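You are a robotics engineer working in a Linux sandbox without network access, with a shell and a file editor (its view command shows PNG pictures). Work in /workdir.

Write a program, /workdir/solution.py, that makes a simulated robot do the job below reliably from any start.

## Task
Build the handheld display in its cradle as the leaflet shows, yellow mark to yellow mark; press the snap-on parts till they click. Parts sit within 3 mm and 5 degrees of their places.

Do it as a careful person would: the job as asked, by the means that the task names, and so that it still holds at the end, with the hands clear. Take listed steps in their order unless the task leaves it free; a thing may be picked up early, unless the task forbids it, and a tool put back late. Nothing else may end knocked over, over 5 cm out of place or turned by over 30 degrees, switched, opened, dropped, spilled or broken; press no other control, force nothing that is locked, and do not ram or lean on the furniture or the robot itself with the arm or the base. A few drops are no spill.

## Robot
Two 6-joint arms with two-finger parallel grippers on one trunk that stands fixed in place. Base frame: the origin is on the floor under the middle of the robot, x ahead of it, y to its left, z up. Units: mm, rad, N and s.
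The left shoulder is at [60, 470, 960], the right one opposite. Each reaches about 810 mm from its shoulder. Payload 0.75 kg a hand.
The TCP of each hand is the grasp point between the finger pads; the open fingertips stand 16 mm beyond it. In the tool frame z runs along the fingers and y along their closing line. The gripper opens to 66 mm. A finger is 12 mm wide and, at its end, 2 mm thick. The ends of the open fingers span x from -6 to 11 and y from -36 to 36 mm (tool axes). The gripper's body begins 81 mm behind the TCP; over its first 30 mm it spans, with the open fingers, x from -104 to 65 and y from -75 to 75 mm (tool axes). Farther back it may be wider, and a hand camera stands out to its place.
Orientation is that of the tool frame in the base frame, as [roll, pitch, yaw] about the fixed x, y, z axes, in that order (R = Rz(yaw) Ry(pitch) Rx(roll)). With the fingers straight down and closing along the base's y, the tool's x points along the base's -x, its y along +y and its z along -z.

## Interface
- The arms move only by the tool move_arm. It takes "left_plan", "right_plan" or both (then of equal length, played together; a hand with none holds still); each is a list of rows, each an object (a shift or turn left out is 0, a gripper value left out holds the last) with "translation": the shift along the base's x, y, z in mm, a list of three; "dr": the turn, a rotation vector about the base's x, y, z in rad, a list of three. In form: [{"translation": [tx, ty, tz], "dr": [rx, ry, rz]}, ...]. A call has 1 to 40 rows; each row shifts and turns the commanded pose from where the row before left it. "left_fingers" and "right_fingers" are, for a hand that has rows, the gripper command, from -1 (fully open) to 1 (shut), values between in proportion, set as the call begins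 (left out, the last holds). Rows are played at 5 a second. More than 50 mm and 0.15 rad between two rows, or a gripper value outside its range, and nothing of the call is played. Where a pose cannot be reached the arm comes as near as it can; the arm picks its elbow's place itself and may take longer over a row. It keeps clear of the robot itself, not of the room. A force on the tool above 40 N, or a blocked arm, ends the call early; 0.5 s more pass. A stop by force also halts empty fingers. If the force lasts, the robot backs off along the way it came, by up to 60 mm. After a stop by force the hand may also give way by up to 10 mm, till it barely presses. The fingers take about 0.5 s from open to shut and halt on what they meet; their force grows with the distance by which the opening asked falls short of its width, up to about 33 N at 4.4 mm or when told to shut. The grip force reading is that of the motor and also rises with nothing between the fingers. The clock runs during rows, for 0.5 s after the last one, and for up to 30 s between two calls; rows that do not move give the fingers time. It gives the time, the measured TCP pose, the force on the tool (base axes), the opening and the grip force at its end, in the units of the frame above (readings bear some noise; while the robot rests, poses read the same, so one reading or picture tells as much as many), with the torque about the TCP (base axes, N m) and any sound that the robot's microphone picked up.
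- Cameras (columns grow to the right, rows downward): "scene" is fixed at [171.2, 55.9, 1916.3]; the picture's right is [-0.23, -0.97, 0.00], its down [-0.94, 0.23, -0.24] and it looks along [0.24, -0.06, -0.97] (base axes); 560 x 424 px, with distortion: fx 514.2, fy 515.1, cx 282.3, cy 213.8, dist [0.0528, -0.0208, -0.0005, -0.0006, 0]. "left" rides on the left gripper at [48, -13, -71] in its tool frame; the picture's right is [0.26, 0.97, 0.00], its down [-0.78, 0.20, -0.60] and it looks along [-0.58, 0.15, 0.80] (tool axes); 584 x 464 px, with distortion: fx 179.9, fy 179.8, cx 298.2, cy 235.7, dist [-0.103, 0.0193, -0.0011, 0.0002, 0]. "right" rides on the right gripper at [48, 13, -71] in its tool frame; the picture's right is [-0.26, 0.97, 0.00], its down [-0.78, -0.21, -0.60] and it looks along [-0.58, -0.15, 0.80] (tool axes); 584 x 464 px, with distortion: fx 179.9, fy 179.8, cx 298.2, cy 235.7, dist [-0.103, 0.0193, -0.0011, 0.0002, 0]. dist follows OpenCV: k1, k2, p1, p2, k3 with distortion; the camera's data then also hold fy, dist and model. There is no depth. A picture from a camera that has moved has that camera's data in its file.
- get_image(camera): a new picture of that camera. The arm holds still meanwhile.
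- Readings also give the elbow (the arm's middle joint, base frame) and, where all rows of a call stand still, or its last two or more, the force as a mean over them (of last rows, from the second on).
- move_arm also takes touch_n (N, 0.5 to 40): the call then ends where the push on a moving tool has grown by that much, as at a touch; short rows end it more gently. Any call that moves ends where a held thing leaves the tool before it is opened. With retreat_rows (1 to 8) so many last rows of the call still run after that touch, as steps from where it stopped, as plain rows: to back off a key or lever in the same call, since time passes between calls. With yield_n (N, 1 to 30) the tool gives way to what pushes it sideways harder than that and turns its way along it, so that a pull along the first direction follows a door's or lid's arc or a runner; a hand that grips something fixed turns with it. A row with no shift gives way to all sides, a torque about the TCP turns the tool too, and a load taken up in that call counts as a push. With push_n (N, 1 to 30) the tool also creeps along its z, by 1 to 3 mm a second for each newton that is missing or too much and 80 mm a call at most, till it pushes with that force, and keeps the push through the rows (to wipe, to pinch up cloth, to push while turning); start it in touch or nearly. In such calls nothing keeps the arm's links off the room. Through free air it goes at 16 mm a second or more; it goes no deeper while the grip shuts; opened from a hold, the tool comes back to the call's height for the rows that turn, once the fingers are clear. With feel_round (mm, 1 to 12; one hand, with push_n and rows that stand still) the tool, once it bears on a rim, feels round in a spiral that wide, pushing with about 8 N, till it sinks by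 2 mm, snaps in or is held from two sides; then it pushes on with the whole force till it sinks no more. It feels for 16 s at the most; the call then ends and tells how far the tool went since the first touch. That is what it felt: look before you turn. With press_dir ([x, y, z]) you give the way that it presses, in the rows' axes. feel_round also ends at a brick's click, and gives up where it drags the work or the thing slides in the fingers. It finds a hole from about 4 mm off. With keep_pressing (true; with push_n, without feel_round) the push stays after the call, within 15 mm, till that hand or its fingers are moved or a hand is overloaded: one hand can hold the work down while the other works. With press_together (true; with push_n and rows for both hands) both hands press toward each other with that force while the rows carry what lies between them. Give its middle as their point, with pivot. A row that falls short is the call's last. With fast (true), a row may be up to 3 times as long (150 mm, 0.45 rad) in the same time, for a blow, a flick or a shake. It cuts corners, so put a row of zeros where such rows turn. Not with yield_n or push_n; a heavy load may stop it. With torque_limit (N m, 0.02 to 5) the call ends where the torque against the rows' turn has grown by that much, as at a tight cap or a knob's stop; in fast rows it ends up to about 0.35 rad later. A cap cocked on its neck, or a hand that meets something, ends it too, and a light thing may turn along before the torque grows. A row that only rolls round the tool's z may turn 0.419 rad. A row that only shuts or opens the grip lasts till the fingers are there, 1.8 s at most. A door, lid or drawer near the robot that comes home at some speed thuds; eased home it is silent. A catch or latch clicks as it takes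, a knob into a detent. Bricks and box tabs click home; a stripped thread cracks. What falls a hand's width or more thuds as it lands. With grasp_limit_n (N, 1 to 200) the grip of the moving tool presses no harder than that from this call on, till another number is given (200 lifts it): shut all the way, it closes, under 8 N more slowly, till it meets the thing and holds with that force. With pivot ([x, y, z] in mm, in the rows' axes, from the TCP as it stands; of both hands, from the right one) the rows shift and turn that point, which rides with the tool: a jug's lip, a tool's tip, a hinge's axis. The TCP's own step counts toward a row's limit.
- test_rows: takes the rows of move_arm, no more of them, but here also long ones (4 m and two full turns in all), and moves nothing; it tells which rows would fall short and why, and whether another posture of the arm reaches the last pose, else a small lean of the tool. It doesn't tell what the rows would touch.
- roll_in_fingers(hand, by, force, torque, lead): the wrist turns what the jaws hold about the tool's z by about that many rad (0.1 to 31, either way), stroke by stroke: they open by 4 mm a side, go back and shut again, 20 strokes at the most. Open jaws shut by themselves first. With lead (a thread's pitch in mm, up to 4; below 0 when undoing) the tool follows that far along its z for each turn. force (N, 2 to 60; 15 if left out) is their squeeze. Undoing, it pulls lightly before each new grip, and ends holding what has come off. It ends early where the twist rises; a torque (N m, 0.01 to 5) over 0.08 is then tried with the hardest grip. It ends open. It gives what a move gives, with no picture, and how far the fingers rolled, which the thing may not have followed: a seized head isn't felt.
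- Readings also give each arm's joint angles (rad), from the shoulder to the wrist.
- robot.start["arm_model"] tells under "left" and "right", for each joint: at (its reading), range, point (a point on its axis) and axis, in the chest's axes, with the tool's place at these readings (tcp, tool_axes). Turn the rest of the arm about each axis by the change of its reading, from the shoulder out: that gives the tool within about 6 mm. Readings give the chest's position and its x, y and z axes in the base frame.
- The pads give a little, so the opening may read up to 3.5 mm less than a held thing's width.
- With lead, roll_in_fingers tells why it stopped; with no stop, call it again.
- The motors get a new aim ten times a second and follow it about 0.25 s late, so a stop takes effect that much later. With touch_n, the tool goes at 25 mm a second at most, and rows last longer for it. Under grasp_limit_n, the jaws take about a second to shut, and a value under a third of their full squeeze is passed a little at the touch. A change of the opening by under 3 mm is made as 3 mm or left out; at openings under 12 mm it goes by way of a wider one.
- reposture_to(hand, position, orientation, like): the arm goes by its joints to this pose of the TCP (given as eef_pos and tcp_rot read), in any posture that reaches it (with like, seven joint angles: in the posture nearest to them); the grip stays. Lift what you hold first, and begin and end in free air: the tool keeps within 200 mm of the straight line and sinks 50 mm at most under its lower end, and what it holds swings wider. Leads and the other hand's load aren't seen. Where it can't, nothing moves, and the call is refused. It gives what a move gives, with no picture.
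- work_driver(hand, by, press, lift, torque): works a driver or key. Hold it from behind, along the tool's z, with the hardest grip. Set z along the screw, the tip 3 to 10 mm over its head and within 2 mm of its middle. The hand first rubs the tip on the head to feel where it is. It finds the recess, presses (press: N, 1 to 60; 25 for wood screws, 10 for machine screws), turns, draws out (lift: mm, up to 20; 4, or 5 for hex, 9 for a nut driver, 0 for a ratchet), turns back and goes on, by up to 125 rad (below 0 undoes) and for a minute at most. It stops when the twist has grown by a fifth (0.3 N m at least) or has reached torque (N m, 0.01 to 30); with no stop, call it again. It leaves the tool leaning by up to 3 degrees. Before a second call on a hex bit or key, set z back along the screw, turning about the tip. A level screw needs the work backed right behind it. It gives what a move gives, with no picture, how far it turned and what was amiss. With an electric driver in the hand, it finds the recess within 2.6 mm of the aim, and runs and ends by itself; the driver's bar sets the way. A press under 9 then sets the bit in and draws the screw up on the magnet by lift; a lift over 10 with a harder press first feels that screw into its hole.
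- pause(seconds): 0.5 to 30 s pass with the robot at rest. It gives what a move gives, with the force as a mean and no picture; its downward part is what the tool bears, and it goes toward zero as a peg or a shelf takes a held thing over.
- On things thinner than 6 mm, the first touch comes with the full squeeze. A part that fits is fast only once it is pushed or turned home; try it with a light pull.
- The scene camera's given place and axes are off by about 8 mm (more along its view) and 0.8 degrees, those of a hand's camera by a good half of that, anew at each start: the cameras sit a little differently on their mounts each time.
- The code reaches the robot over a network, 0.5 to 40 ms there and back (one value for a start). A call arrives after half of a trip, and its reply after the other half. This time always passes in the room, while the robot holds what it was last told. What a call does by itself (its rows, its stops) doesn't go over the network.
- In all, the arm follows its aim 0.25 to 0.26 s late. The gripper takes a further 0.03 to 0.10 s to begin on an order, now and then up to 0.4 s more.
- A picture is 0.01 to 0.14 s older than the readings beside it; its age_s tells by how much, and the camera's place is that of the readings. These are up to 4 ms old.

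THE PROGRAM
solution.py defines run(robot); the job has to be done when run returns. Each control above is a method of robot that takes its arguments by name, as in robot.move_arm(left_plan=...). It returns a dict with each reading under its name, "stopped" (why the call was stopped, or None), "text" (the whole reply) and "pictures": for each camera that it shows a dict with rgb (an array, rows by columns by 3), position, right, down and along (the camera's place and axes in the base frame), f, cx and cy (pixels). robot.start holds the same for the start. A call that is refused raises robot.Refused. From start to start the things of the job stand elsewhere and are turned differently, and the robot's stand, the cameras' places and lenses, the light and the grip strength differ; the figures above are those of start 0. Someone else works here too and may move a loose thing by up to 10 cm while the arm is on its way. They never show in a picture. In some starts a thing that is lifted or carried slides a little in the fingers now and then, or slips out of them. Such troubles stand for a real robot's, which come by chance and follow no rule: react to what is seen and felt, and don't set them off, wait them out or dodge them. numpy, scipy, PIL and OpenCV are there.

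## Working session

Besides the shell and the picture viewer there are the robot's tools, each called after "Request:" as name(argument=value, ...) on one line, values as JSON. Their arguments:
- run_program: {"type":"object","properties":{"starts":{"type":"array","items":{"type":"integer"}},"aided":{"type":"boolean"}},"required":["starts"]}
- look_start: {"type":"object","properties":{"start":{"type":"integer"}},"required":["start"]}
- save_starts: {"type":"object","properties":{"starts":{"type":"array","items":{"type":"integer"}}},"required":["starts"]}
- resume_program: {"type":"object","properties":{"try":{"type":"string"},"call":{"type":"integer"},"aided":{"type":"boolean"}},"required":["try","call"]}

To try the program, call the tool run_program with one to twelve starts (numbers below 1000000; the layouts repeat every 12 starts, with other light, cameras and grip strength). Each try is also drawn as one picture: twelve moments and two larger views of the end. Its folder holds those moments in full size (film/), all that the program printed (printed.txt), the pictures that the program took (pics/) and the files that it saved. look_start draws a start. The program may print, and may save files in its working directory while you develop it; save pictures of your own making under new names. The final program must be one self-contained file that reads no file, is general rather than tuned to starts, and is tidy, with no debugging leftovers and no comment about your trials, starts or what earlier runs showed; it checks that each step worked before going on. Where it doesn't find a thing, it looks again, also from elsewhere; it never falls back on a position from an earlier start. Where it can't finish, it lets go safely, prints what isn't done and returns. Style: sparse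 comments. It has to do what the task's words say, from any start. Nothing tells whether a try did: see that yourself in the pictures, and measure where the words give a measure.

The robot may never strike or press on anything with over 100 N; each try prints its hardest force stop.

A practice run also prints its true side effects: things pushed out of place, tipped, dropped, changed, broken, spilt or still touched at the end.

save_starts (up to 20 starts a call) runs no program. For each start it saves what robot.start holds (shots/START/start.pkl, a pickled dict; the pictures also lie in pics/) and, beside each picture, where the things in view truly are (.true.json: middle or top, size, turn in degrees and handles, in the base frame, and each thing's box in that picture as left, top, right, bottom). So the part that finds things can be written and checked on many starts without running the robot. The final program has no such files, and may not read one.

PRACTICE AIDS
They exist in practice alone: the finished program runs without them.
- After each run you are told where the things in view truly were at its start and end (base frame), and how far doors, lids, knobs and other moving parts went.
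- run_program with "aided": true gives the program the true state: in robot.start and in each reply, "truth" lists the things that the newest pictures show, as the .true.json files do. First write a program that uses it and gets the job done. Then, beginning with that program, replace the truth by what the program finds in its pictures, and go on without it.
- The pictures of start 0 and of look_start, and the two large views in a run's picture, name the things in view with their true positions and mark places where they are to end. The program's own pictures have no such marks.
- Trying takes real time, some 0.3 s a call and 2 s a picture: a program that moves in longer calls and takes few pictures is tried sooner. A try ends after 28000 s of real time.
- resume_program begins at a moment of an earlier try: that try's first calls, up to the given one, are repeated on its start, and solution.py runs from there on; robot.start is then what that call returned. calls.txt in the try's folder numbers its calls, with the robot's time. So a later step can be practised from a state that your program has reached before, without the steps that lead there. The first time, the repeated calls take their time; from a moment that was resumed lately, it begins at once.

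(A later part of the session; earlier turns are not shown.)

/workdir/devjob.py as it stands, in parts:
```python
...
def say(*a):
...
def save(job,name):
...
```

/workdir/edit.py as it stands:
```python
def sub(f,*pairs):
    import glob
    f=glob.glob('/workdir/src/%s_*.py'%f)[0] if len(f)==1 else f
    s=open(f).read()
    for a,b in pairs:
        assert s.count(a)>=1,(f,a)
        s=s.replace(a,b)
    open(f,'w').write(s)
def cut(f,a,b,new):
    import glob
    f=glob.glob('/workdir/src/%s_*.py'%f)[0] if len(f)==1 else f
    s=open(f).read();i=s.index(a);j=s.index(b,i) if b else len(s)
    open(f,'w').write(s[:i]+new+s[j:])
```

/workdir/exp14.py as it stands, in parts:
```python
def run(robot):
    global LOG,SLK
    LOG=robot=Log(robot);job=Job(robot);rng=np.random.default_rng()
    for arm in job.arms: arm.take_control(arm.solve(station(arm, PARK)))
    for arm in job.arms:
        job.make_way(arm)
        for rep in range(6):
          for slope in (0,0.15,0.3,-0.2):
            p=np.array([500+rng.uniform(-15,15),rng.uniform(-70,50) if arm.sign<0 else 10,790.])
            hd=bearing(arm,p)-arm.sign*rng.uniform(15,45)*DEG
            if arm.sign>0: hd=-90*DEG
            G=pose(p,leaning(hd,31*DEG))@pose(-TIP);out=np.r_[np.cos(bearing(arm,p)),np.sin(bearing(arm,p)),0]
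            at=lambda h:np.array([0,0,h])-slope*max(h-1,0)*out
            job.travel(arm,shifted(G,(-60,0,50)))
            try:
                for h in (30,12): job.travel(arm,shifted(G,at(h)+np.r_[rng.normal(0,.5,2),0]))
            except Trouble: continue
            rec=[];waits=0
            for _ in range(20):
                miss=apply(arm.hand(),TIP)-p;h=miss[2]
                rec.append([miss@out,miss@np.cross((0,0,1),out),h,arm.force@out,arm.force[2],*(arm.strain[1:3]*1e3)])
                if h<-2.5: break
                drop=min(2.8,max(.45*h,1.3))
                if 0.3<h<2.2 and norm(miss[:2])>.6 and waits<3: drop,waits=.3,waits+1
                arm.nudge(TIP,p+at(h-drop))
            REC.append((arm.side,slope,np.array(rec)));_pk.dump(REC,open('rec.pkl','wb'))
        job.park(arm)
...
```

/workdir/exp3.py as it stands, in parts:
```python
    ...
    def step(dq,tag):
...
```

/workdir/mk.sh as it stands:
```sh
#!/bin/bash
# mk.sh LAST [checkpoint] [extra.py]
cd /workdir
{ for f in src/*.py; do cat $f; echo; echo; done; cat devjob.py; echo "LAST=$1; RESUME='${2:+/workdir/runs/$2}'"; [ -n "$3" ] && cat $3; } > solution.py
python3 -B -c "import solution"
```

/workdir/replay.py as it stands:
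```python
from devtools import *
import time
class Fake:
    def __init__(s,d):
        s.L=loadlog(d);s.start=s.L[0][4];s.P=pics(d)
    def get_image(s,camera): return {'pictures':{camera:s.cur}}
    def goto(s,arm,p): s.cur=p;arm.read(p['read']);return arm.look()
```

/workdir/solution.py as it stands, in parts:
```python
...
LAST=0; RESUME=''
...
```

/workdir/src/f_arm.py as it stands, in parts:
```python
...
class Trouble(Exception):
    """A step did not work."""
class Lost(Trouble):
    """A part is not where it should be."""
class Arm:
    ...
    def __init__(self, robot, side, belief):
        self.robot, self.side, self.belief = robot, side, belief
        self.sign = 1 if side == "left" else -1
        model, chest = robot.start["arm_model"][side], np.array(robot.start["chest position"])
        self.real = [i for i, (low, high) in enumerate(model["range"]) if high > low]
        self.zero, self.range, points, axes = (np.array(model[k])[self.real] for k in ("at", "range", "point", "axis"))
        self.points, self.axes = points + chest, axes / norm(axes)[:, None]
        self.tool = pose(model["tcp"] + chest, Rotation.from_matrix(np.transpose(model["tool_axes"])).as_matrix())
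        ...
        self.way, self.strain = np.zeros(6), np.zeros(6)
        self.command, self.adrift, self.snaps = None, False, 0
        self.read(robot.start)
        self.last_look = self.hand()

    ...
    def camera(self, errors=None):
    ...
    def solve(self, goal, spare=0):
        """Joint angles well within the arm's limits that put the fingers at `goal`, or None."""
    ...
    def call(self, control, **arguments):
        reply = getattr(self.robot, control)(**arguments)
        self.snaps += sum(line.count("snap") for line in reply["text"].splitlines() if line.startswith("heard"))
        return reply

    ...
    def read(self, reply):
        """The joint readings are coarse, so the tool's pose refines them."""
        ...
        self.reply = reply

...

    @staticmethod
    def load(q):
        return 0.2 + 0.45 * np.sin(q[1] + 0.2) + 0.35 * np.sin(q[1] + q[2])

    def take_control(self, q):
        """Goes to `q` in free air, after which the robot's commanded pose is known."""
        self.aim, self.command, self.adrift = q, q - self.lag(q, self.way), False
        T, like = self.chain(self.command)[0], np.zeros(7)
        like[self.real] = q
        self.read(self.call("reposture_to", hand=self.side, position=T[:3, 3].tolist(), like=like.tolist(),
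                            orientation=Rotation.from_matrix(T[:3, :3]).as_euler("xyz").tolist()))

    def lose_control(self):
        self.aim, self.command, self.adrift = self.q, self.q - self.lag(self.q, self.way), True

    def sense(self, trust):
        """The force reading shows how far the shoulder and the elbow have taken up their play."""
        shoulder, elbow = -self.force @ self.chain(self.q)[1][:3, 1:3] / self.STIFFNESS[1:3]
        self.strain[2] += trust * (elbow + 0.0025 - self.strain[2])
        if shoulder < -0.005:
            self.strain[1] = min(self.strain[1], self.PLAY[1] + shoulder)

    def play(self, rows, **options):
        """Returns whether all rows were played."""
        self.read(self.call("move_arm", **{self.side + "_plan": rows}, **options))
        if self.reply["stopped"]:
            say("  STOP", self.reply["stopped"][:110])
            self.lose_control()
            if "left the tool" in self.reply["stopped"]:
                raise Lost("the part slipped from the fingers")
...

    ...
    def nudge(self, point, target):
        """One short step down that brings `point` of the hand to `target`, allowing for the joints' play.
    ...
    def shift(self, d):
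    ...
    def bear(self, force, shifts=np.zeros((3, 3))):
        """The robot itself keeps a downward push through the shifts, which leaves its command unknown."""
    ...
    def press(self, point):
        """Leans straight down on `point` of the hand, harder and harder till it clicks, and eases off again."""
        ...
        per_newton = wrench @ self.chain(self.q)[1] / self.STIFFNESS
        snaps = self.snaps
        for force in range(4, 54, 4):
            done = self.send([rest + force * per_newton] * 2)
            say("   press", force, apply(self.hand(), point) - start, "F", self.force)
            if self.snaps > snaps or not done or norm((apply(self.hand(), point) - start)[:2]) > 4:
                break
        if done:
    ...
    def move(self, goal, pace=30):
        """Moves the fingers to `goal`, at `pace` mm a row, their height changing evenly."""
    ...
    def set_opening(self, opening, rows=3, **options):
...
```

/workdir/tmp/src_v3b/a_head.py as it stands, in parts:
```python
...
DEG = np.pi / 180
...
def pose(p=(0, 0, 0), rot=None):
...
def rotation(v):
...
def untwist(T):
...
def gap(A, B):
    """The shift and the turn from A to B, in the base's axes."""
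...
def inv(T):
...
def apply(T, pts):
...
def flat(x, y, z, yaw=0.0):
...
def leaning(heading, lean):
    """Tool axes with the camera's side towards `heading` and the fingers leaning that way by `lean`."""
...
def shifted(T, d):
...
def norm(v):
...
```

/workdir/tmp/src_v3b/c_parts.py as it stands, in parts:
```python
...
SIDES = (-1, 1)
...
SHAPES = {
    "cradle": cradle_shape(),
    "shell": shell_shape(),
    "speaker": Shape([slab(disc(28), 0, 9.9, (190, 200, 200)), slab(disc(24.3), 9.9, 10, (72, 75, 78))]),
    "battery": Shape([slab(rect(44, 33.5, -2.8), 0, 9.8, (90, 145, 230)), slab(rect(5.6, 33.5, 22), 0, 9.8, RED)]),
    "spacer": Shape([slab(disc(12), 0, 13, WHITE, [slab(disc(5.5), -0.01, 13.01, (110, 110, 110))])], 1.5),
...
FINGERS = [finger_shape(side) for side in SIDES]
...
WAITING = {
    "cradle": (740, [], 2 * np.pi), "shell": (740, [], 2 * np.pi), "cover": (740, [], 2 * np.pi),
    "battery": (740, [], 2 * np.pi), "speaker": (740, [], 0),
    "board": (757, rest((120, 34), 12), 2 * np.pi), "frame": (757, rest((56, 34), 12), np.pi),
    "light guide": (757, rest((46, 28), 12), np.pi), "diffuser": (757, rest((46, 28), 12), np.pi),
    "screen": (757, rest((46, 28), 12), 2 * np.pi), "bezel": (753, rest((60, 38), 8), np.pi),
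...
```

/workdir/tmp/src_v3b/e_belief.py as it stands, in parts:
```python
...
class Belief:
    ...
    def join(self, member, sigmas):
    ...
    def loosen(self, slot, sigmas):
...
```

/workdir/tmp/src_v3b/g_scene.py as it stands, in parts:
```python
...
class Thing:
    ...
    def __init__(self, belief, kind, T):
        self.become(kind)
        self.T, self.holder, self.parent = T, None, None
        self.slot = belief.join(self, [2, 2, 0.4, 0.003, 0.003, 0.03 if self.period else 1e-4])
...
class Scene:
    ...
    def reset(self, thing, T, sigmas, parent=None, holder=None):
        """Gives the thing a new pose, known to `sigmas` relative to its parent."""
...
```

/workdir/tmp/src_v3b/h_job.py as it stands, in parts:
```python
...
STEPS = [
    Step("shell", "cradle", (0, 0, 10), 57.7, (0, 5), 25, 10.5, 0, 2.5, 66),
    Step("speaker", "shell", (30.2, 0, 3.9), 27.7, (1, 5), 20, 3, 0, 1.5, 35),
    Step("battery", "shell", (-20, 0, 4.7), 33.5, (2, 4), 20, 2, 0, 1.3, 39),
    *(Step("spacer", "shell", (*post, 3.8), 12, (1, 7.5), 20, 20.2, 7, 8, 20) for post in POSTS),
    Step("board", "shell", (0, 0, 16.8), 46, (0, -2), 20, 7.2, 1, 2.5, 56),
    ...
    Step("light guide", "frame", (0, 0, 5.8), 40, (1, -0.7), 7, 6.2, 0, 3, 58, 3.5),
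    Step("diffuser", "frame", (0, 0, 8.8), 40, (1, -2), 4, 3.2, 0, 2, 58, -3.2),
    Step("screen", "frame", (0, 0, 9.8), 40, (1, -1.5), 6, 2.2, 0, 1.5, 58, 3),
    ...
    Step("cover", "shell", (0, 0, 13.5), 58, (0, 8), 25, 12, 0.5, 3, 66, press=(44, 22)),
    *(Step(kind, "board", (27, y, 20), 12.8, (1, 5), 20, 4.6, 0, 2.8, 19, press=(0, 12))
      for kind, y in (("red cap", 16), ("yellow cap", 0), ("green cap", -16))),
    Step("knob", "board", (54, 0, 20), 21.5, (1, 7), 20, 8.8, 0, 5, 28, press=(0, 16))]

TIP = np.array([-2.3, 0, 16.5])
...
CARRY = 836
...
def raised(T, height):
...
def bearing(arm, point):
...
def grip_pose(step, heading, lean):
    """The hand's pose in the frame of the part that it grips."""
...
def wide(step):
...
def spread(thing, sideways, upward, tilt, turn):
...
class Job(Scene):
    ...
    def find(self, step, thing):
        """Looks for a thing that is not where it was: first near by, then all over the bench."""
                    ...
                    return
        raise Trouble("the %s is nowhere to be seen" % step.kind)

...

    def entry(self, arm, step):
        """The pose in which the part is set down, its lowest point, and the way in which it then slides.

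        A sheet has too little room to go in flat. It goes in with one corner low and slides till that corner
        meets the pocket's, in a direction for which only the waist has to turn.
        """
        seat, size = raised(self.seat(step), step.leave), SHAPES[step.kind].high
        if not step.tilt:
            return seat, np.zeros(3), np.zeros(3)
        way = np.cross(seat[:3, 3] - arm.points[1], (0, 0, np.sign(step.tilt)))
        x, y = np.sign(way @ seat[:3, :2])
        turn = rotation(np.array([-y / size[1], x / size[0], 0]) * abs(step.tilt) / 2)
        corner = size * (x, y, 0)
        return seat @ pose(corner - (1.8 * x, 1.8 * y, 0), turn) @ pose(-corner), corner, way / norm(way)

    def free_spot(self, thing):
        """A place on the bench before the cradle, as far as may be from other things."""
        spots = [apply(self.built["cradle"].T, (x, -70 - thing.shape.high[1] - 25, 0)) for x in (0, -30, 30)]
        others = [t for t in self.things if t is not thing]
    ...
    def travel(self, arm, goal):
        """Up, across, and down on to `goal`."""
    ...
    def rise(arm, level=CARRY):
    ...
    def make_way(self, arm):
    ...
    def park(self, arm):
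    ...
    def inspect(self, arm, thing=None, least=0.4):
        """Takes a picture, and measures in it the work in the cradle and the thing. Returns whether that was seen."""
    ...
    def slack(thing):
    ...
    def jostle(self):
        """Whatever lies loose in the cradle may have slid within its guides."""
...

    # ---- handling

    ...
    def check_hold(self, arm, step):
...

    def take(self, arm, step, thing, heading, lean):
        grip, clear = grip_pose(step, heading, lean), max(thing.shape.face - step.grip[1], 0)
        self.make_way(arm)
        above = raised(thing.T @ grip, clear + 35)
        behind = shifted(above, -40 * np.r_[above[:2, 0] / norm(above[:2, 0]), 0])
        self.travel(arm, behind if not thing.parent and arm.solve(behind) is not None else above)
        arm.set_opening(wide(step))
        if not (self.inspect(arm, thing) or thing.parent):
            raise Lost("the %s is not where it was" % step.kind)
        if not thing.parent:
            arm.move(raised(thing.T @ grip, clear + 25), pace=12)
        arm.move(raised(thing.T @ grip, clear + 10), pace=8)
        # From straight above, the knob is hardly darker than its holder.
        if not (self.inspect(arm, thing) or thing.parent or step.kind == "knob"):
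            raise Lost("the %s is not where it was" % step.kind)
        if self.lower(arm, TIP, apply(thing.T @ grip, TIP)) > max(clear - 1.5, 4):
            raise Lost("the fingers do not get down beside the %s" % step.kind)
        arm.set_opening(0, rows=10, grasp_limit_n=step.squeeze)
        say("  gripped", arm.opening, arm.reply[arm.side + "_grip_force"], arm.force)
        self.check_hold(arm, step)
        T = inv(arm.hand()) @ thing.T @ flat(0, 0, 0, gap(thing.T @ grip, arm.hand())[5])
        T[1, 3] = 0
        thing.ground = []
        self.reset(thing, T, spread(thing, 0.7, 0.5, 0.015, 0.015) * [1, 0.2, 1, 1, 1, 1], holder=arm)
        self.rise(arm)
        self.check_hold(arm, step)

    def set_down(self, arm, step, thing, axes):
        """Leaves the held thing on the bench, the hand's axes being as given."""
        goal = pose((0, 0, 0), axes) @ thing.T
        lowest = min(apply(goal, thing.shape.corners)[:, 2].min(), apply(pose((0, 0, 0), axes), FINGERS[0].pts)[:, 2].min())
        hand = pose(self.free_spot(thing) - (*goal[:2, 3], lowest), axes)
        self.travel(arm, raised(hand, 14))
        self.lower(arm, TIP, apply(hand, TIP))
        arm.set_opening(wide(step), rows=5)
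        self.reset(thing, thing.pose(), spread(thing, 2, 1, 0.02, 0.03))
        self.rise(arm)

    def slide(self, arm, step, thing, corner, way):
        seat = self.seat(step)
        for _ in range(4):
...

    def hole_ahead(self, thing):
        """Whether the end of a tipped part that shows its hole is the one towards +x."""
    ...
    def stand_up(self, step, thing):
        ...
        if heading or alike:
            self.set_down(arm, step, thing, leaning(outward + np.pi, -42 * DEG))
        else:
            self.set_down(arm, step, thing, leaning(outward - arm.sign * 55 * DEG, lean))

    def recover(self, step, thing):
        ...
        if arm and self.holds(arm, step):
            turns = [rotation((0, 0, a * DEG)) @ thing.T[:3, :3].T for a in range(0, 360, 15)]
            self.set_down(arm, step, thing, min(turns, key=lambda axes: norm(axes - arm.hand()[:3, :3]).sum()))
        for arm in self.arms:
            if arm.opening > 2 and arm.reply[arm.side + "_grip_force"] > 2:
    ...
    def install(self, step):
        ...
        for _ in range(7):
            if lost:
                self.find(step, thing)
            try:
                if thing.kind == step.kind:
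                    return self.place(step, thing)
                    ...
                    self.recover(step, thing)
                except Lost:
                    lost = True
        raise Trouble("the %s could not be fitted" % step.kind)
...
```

```bash
cd /workdir && cat > e2.py <<'E'
from edit import *
sub('f',
("self.command, self.adrift, self.snaps = None, False, 0","self.command, self.adrift, self.clicked = None, False, False"),
('''        self.snaps += sum(line.count("snap") for line in reply["text"].splitlines() if line.startswith("heard"))
''','''        heard = " ".join(line for line in reply["text"].splitlines() if line.startswith("heard"))
        if "snap" in heard or "pop" in heard:
            self.clicked = heard.rfind("snap") > heard.rfind("pop")
'''),
("        snaps = self.snaps\n",""),("self.snaps > snaps","self.clicked"))
sub('h',
('(30.2, 0, 3.9), 27.7, (1, 5), 20, 3, 0, 1.5, 35),','(30.2, 0, 3.9), 27.7, (1, 5), 20, 3, 0, 1.8, 35, 3.5),'),
('(-20, 0, 4.7), 33.5, (2, 4), 20, 2, 0, 1.3, 39),','(-20, 0, 3.7), 33.5, (2, 4), 20, 3, 1, 1.3, 39, press=(0, 9.8)),'),
('2, 58, -3.2),','2, 58, 3.2),'),
('(27, y, 20), 12.8, (1, 5), 20, 4.6, 0, 2.8,','(27, y, 20), 12.8, (1, 5), 20, 4.6, 0.7, 2,'),
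('(1, 7), 20, 8.8, 0, 5,','(1, 7), 20, 8.8, 0.7, 4,'))
cut('h','    def entry(','    def free_spot(','''    def entry(self, arm, step):
        """The pose in which the part is set down, its lowest point, and the way in which it then slides.

        Some parts have too little room to go in flat. They go in with the far corner low and slide away from the
        shoulder, as the arm does anyhow when it bears down, till that corner meets the pocket's.
        """
        seat, size = raised(self.seat(step), step.leave), SHAPES[step.kind].high
        way = np.array([np.cos(bearing(arm, seat[:3, 3])), np.sin(bearing(arm, seat[:3, 3])), 0])
        if not step.tilt:
            return seat, np.zeros(3), way
        x, y = np.sign(way @ seat[:3, :2]) if WAITING[step.kind][2] else way @ seat[:3, :2]
        turn = rotation(np.array([-y / size[1], x / size[0], 0]) * step.tilt / 2)
        corner = size * (x, y, 0)
        return seat @ pose(corner - (1.8 * x, 1.8 * y, 0), turn) @ pose(-corner), corner, way

''')
cut('h','    @staticmethod\n    def lower(','    # ---- handling','''    @staticmethod
    def lower(arm, point, target, mouth=0, leeway=1.0):
        """Comes down in short steps till `point` of the hand is at `target`; lines up before it passes `mouth`.

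        Returns the height that is left if something is in the way, or if it could not line up.
        """
        free, waits, owed, wanted = [arm.force[2]], 0, 0, np.inf
        for _ in range(40):
            miss = apply(arm.hand(), point) - target
            height, pressing = miss[2], arm.force[2] - np.clip(np.median(free), 2, 5)
            owed = 0.8 * owed + max(height - wanted, -owed)
            say("   nudge", miss, "F", arm.force)
            if height < 0.4 or pressing > 3.5 or owed > 6.5 and pressing > 1:
                break
            drop, over = min(height, 2.8), height - mouth
            if over > 0.3:
                free.append(arm.force[2])
                drop = min(drop, max(0.45 * over, 1.3))
            if 0.3 < over < 2.5 and norm(miss[:2]) > leeway:
                waits += 1
                if waits <= 3:
                    drop = max(0.3, over / 3)
                elif norm(miss[:2]) > 2 * leeway and mouth:
                    break
            wanted = height - drop
            arm.nudge(point, target + (0, 0, wanted))
        return height

''')
cut('h','    def take(','    def hole_ahead(','''    def take(self, arm, step, thing, heading, lean):
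        grip, clear = grip_pose(step, heading, lean), max(thing.shape.face - step.grip[1], 0)
        self.make_way(arm)
        above = raised(thing.T @ grip, clear + 35)
        behind = shifted(above, -40 * np.r_[above[:2, 0] / norm(above[:2, 0]), 0])
        self.travel(arm, behind if not thing.parent and arm.solve(behind) is not None else above)
        arm.set_opening(wide(step))
        if not (self.inspect(arm, thing) or thing.parent):
            raise Lost("the %s is not where it was" % step.kind)
        if not thing.parent:
            arm.move(raised(thing.T @ grip, clear + 25), pace=12)
        arm.move(raised(thing.T @ grip, clear + 10), pace=8)
        # From straight above, the knob is hardly darker than its holder.
        if not (self.inspect(arm, thing) or thing.parent or step.kind == "knob"):
            raise Lost("the %s is not where it was" % step.kind)
        if self.lower(arm, TIP, apply(thing.T @ grip, TIP)) > max(clear - 1.5, 4):
            raise Lost("the fingers do not get down beside the %s" % step.kind)
        arm.set_opening(0, rows=10, grasp_limit_n=step.squeeze)
        say("  gripped", arm.opening, arm.reply[arm.side + "_grip_force"], arm.force)
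        self.check_hold(arm, step)
        T = inv(arm.hand()) @ thing.T @ flat(0, 0, 0, gap(thing.T @ grip, arm.hand())[5])
        T[1, 3] = 0
        doubt = spread(thing, 0.7, 0.5, 0.015, 0.015) * [1, 0.2, 1, 1, 1, 1] * (3 if thing.parent else 1)
        if thing.ground and thing.home is None:
            thing.home = (thing.T, thing.ground)
        thing.ground = []
        self.reset(thing, T, doubt, holder=arm)
        self.rise(arm)
        self.check_hold(arm, step)

    def set_down(self, arm, step, thing, hand):
        """Lets go of the held thing with the hand at the given pose."""
        self.travel(arm, raised(hand, 16))
        self.lower(arm, TIP, apply(hand, TIP))
        arm.set_opening(wide(step), rows=5)
        self.reset(thing, thing.pose(), spread(thing, 2, 1, 0.02, 0.03))
        self.rise(arm)

    def over_bench(self, thing, axes):
        """The pose of the hand, its axes being as given, that rests the held thing on a free spot."""
        T = pose((0, 0, 0), axes)
        lowest = np.vstack([apply(T @ thing.T, thing.shape.corners), apply(T, FINGERS[0].pts)])[:, 2].min()
        return pose(self.free_spot(thing) - (*(T @ thing.T)[:2, 3], lowest), axes)

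    def put_back(self, arm, step, thing):
        """Sets the held thing upright on its holder, or else on the bench."""
        def nearest(hands):
            hands = [hand for hand in hands if arm.solve(raised(hand, 16)) is not None and arm.solve(hand) is not None]
            return min(hands, key=lambda hand: norm(gap(hand, arm.hand())[3:]), default=None)

        home, ground = thing.home or (None, [])
        turns = np.arange(0, 2 * np.pi, np.pi if thing.period else 15 * DEG)
        hand = nearest(home @ flat(0, 0, 0, turn) @ inv(thing.T) for turn in turns) if ground else None
        if hand is None:
            hand, ground = nearest(self.over_bench(thing, rotation((0, 0, turn)) @ thing.T[:3, :3].T)
                                   for turn in np.arange(24) * 15 * DEG), []
        self.set_down(arm, step, thing, hand)
        thing.ground = ground

    def slide(self, arm, step, thing, corner, way):
        """Pushes the low corner into the pocket's. Returns its height over the floor, if it got there."""
        seat = self.seat(step)
        for _ in range(6):
            T = inv(seat) @ thing.pose()
            lack = ((corner - apply(T, corner)) * np.sign(corner))[:2].max() + 0.5
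            say("   slide", apply(T, corner) - corner, "F", arm.force)
            if lack < 0.3 or arm.force[2] > 9:
                break
            arm.shift(way * min(lack + 0.5, 2))
        T = inv(seat) @ thing.pose()
        return apply(T, corner)[2] if norm(T[:2, 3]) < 3.5 else np.inf

    def put(self, arm, step, thing, turn):
        """Brings the held part down on to its seat and lets go; where it meets an edge, it goes up and tries again."""
        def goal(height):
            return raised(self.entry(arm, step)[0] @ flat(0, 0, 0, turn) @ inv(thing.T), height)

        def report(word):
            say("  " + word, untwist(inv(self.seat(step) @ flat(0, 0, 0, turn)) @ thing.pose()) * [1, 1, 1, 1e3, 1e3, 1e3])

        for attempt in range(7):
            self.belief.loosen(thing.slot, 0.3 * self.slack(thing) * (attempt > 0))
            if attempt % 3 == 0:
                self.travel(arm, pose((*self.free_spot(thing)[:2], max(CARRY, goal(25)[2, 3])), goal(0)[:3, :3]))
                self.check_hold(arm, step)
                self.inspect(arm, thing)
            for height in (30, 11):
                self.travel(arm, goal(step.mouth + height))
                self.check_hold(arm, step)
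                self.inspect(arm, thing, 0.6)
            report("hover")
            T, corner, way = self.entry(arm, step)
            beyond = 1.5 if step.tilt else 0
            aside = 0.7 * np.array([np.cos(2.4 * attempt), np.sin(2.4 * attempt), 0]) * (attempt > 1)
            left = self.lower(arm, apply(thing.T, corner), apply(T, corner) + aside - (0, 0, beyond),
                              step.mouth - step.leave + beyond, 0.9 if step.tilt else 0.6)
            if step.tilt and left - beyond < step.short + 1:
                left = self.slide(arm, step, thing, corner, way)
            self.jostle()
            report("down")
            if left < step.short or arm.clicked:
                break
            self.rise(arm, arm.hand()[2, 3] + 30)
        else:
            raise Trouble("the %s does not go in" % step.kind)
        self.check_hold(arm, step)
        arm.set_opening(step.spread, rows=5)

    def settle(self, step, thing, loose):
        """From now on the thing is taken to lie in its seat."""
        self.jostle()
        self.reset(thing, self.seat(step), spread(thing, 0.8, 1.2, 0.004, 0.02) * (1 if loose else 0.4), self.built[step.base])

    def overlook(self, arm, step, thing):
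        """Looks straight down on a part in its seat, with the fingers out of the way. Returns how far off it lies."""
        self.rise(arm)
        arm.set_opening(66)
        over = shifted(arm.hand(), (thing.T[:3, 3] - arm.camera()[:3, 3]) * [1, 1, 0])
        if arm.solve(over) is not None:
            arm.move(over)
        seen = self.inspect(arm, thing, 0.33)
        off = untwist(inv(self.seat(step)) @ thing.T)
        say("  left", seen, off * [1, 1, 1, 1e3, 1e3, 1e3])
        return np.abs(off[:2]).max() + abs(off[5]) * thing.shape.high[0] * bool(thing.period) if seen else np.inf

    def touch(self, arm, spot, opening, heading, lean):
        """Rests the fingertips on the origin of the frame `spot`."""
        hand = spot @ flat(0, 0, 0, heading) @ pose((0, 0, 0), leaning(0, lean)) @ pose(-TIP)
        for _ in range(3):
            self.rise(arm, hand[2, 3] + 28)
            if abs(arm.opening - opening) > 3:
                arm.set_opening(opening, rows=6, grasp_limit_n=20)
            self.travel(arm, raised(hand, 16))
            self.lower(arm, TIP, apply(hand, TIP) - (0, 0, 6), 7, 0.9)
            say("  touch", apply(inv(spot) @ arm.hand(), TIP))
            if arm.force[2] > 3:
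                break

    def lies_flat(self, arm, step, thing, heading, lean):
        """Feels the part's height at two opposite corners, and wipes one that is left on the rim into the pocket."""
        _, corner, way = self.entry(arm, step)
        for side in SIDES:
            spot = self.seat(step) @ pose(0.55 * side * corner + (0, 0, thing.shape.face))
            for _ in range(3):
                self.touch(arm, spot, 0, heading, lean)
                arm.bear(3)
                height = apply(inv(spot) @ arm.hand(), TIP)[2]
                say("  height", side, height, arm.force)
                if height < 1.1:
                    break
                arm.bear(3, np.tile(-side * 1.5 * way, (8, 1)))
                say("  rubbed", apply(inv(spot) @ arm.hand(), TIP), arm.force)
            else:
                return False
        return True

    def place(self, step, thing):
        """One go at taking a part, seating it, and checking that it sits."""
        plan = self.plan(step, thing)
        if plan is None:
            raise Trouble("no grip on the %s is within reach" % step.kind)
        arm, lean, taking, putting = plan
        say(step.kind, arm.side, np.array([lean, taking, putting]) / DEG)
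        if thing.period <= np.pi:
            turn = taking - putting * bool(thing.period)
            thing.T, taking = thing.T @ flat(0, 0, 0, turn), taking - turn
        self.take(arm, step, thing, taking, lean)
        arm.clicked = False
        self.put(arm, step, thing, putting - taking)
        self.settle(step, thing, not arm.clicked)
        if step.tilt:
            sits = self.lies_flat(arm, step, thing, putting, lean)
            self.settle(step, thing, not sits)
            self.overlook(arm, step, thing)
        elif step.press:
            for _ in range(2):
                if self.overlook(arm, step, thing) == np.inf or not arm.clicked:
                    self.touch(arm, thing.T @ pose((0, 0, step.press[1])), step.press[0], putting, lean)
                    arm.press(TIP)
                    self.settle(step, thing, not arm.clicked)
                if arm.clicked:
                    break
            sits = arm.clicked
            if self.overlook(arm, step, thing) == np.inf and not sits:
                raise Lost("the %s is not in its place" % step.kind)
        else:
            off = self.overlook(arm, step, thing)
            if off == np.inf:
                raise Lost("the %s is not in its place" % step.kind)
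            sits = off < 2.2
        if not sits:
            raise Trouble("the %s does not sit right" % step.kind)
        self.built[step.kind] = thing

''')
sub('h',("self.set_down(arm, step, thing, leaning(outward + np.pi, -42 * DEG))","axes = leaning(outward + np.pi, -42 * DEG)"),
("self.set_down(arm, step, thing, leaning(outward - arm.sign * 55 * DEG, lean))","axes = leaning(outward - arm.sign * 55 * DEG, lean)\n        self.set_down(arm, step, thing, self.over_bench(thing, axes))"),
('''            turns = [rotation((0, 0, a * DEG)) @ thing.T[:3, :3].T for a in range(0, 360, 15)]
            self.set_down(arm, step, thing, min(turns, key=lambda axes: norm(axes - arm.hand()[:3, :3]).sum()))
''','''            self.put_back(arm, step, thing)
'''),
("(x, -70 - thing.shape.high[1] - 25, 0)","(x, -120, 0)"),
('''                if self.overlook(arm, step, thing) == np.inf or not arm.clicked:
''','''                if not arm.clicked:
                    self.overlook(arm, step, thing)
'''),
('''                if arm.clicked:
                    break
            sits = arm.clicked
''','''            sits = arm.clicked
'''),
('''            if lost:
                self.find(step, thing)
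            try:
''','''            try:
                if lost:
                    self.find(step, thing)
'''),
('raise Trouble("the %s is nowhere','raise Lost("the %s is nowhere'),
('''                except Lost:
''','''                except Trouble:
'''))
sub('g',("self.T, self.holder, self.parent = T, None, None","self.T, self.holder, self.parent, self.home = T, None, None, None"))
E
python3 e2.py && cat > exp15.py <<'E'
def main(job,first):
    probe=int(job.things[1].T[0,3]*1000)%3==0
    for k in range(first,LAST):
        save(job,k);job.install(STEPS[k])
        if probe and k in (0,3,7,11):
            th=job.built[STEPS[k].kind];arm=job.arms[k in(0,3)];arm.clicked=False
            hd=np.arctan2(*(inv(th.T)[:3,:3]@arm.hand()[:3,0])[1::-1])
            spot={0:(-10,0,3.7),3:(0,0,13),7:(-15,0,1.6),11:(0,0,2)}[k]
            if k==3: continue
            job.touch(arm,th.T@pose(spot),0,hd,31*DEG);arm.press(TIP)
            say('PROBE',STEPS[k].kind,arm.clicked)
            job.jostle();job.rise(arm)
    save(job,LAST)
    for arm in job.arms: job.park(arm)
E
./mk.sh 18 "" exp15.py; grep -n "snaps\|middle" src/*.py
```

```text
src/d_vision.py:124:    """Per row: place (in steps from the middle) and height of the best peak near `centre`."""
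src/h_job.py:3:# base, seat: the part it is put on, and where.  grip: how far behind the part's middle and how high the fingers end.
src/h_job.py:539:                    middle, rim = (np.median(lookup(view.rgb, view.project(pts)).sum(1)) for pts in face)
src/h_job.py:540:                    say("  end", side, middle, rim, view.project(face[0][0]))
src/h_job.py:541:                    if not ALLENDS: return (middle < 0.85 * rim) == (side > 0)
```

```bash
cd /workdir && python3 - <<'E'
from edit import *
sub('h',("""                elif norm(miss[:2]) > 2 * leeway and mouth:
                    break
""","""                elif norm(miss[:2]) > 2 * leeway and mouth:
                    return np.inf
"""),
("Returns the height that is left if something is in the way, or if it could not line up.","Returns the height that is left if something is in the way, and infinity if it could not line up."),
("""            self.lower(arm, TIP, apply(hand, TIP) - (0, 0, 6), 7, 0.9)
            say("  touch", apply(inv(spot) @ arm.hand(), TIP))
            if arm.force[2] > 3:
                break
""","""            if self.lower(arm, TIP, apply(hand, TIP) - (0, 0, 6), 7, 0.9) < np.inf:
                say("  touch", apply(inv(spot) @ arm.hand(), TIP))
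                return
        raise Trouble("the fingers cannot be lined up")
"""),
("""        self.set_down(arm, step, thing, hand)
        thing.ground""","""        if hand is None:
            raise Trouble("there is no place to put the %s" % step.kind)
        self.set_down(arm, step, thing, hand)
        thing.ground"""))
E
./mk.sh 18 "" exp15.py; cat t14.py | head -40
```

```text
from replay import *
import sys
G=load(*'abcdefgh');globals().update(G)
np.set_printoptions(precision=1,suppress=True,linewidth=220)
LAY=pickle.load(open('tmp/layouts.pkl','rb'))
NAME={'shell':'back shell','speaker':'round speaker','spacer':'white spacer','board':'circuit board','screen':'black screen','frame':'backlight frame','bezel':'steel bezel','cover':'front cover','red cap':'red key cap','yellow cap':'yellow key cap','green cap':'green key cap','knob':'black wheel cap'}
def truth(lay,kind):
    o=[t for t in LAY[lay].values() if t['name']==NAME.get(kind,kind) and 'yaw' in t]
    if not o and kind in('green cap','knob'):
        y=np.array(truth(lay,'yellow cap')[0]['centre']);r=np.array(truth(lay,'red cap')[0]['centre'])
        o=[{'centre':y+(y-r)*(1 if kind=='green cap' else 2),'yaw':0}]
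    return o[:4 if kind=='spacer' else 1]
if __name__=='__main__':
  R=Fake(glob.glob('runs/018*')[0])
  for lay in map(int,sys.argv[1:]):
    J=Job(R);J.built['cradle']=J.add('cradle',flat(500,-8,740,-np.pi/2));t0=time.time()
    for k in {s.kind for s in STEPS}:
        for t in truth(lay,k): J.add(k,flat(*t['centre'][:2],WAITING[k][0],t['yaw']*DEG))
    out=[]
    for step in STEPS:
        c=[t for t in J.things if t.kind==step.kind and not t.parent]
        if not c: out.append(step.kind+' missing');continue
        thing=c[0];seat=J.seat(step)
        try:
            arm,lean,a,b=J.plan(step,thing) or (_ for _ in ()).throw(Trouble())
            out.append('%s %s%.0f (%.0f/%.0f %.0f/%.0f)'%(step.kind[:5],arm.side[0],lean/DEG,wrap(a+yaw_of(thing.T))/DEG,J.headroom(thing.T@grip_pose(step,a,lean),min(step.width+14,66),thing),wrap(b+yaw_of(seat))/DEG,J.headroom(J.entry(arm,step)[0]@grip_pose(step,b,lean),step.spread,thing)))
        except Trouble as e: out.append(step.kind+' FAIL')
        thing.T=seat;thing.parent=J.built[step.base];J.built[step.kind]=thing
    print(lay,'%.0fs'%(time.time()-t0),'; '.join(out))
```

```bash
cd /workdir && python3 - <<'E'
s=open('t14.py').read()
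s=s.replace("            out.append('%s %s%.0f (","            H=J.entry(arm,step)[0]@grip_pose(step,b,lean)\n            if arm.solve(pose((*J.free_spot(thing)[:2],max(CARRY,H[2,3]+25)),H[:3,:3])) is None or arm.solve(raised(H,step.mouth+30)) is None: out.append('NOBESIDE')\n            out.append('%s %s%.0f (")
open('t14.py','w').write(s)
E
timeout 550 python3 t14.py 0 5 9
```

```text
0 5s shell r30 (69/5 90/6); speak r30 (43/5 75/3); batte r30 (96/4 90/2); space r30 (48/14 75/3); space r30 (48/14 60/3); space r30 (48/14 75/3); space r30 (33/14 75/4); board l30 (-100/15 -90/3); frame l30 (-102/24 -90/14); light l30 (-105/16 -90/12); diffu l30 (-102/15 -90/13); scree l30 (-99/16 -90/15); bezel l30 (-102/14 -90/16); cover r30 (78/8 90/24); red c r30 (48/11 60/5); yello r30 (48/11 15/7); green r30 (45/11 15/7); knob r30 (33/13 75/9)
5 4s shell r30 (102/5 90/6); speak r30 (42/5 75/3); batte r30 (61/4 90/2); space r30 (46/14 75/3); space r30 (46/14 60/3); space r30 (46/14 75/3); space r30 (31/14 75/4); board l30 (-88/15 -90/3); frame l30 (-90/24 -90/14); light l30 (-93/16 -90/12); diffu l30 (-90/15 -90/13); scree l30 (-87/16 -90/15); bezel l30 (-90/14 -90/16); cover r30 (92/8 90/24); red c r30 (46/11 60/5); yello r30 (46/11 15/7); green r30 (45/11 15/7); knob r30 (45/13 75/9)
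9 4s shell r30 (99/5 90/6); speak r30 (33/5 75/3); batte r30 (96/4 90/2); space r30 (60/14 75/3); space r30 (45/14 60/3); space r30 (45/14 75/3); space r30 (45/14 75/4); board l30 (-74/15 -90/3); frame l30 (-76/24 -90/14); light l30 (-79/16 -90/12); diffu l30 (-76/15 -90/13); scree l30 (-73/16 -90/15); bezel l30 (-76/14 -90/16); cover r30 (100/8 90/24); red c r36 (45/8 60/3); yello r30 (45/11 15/7); green r30 (45/11 15/7); knob r30 (45/13 75/9)
```

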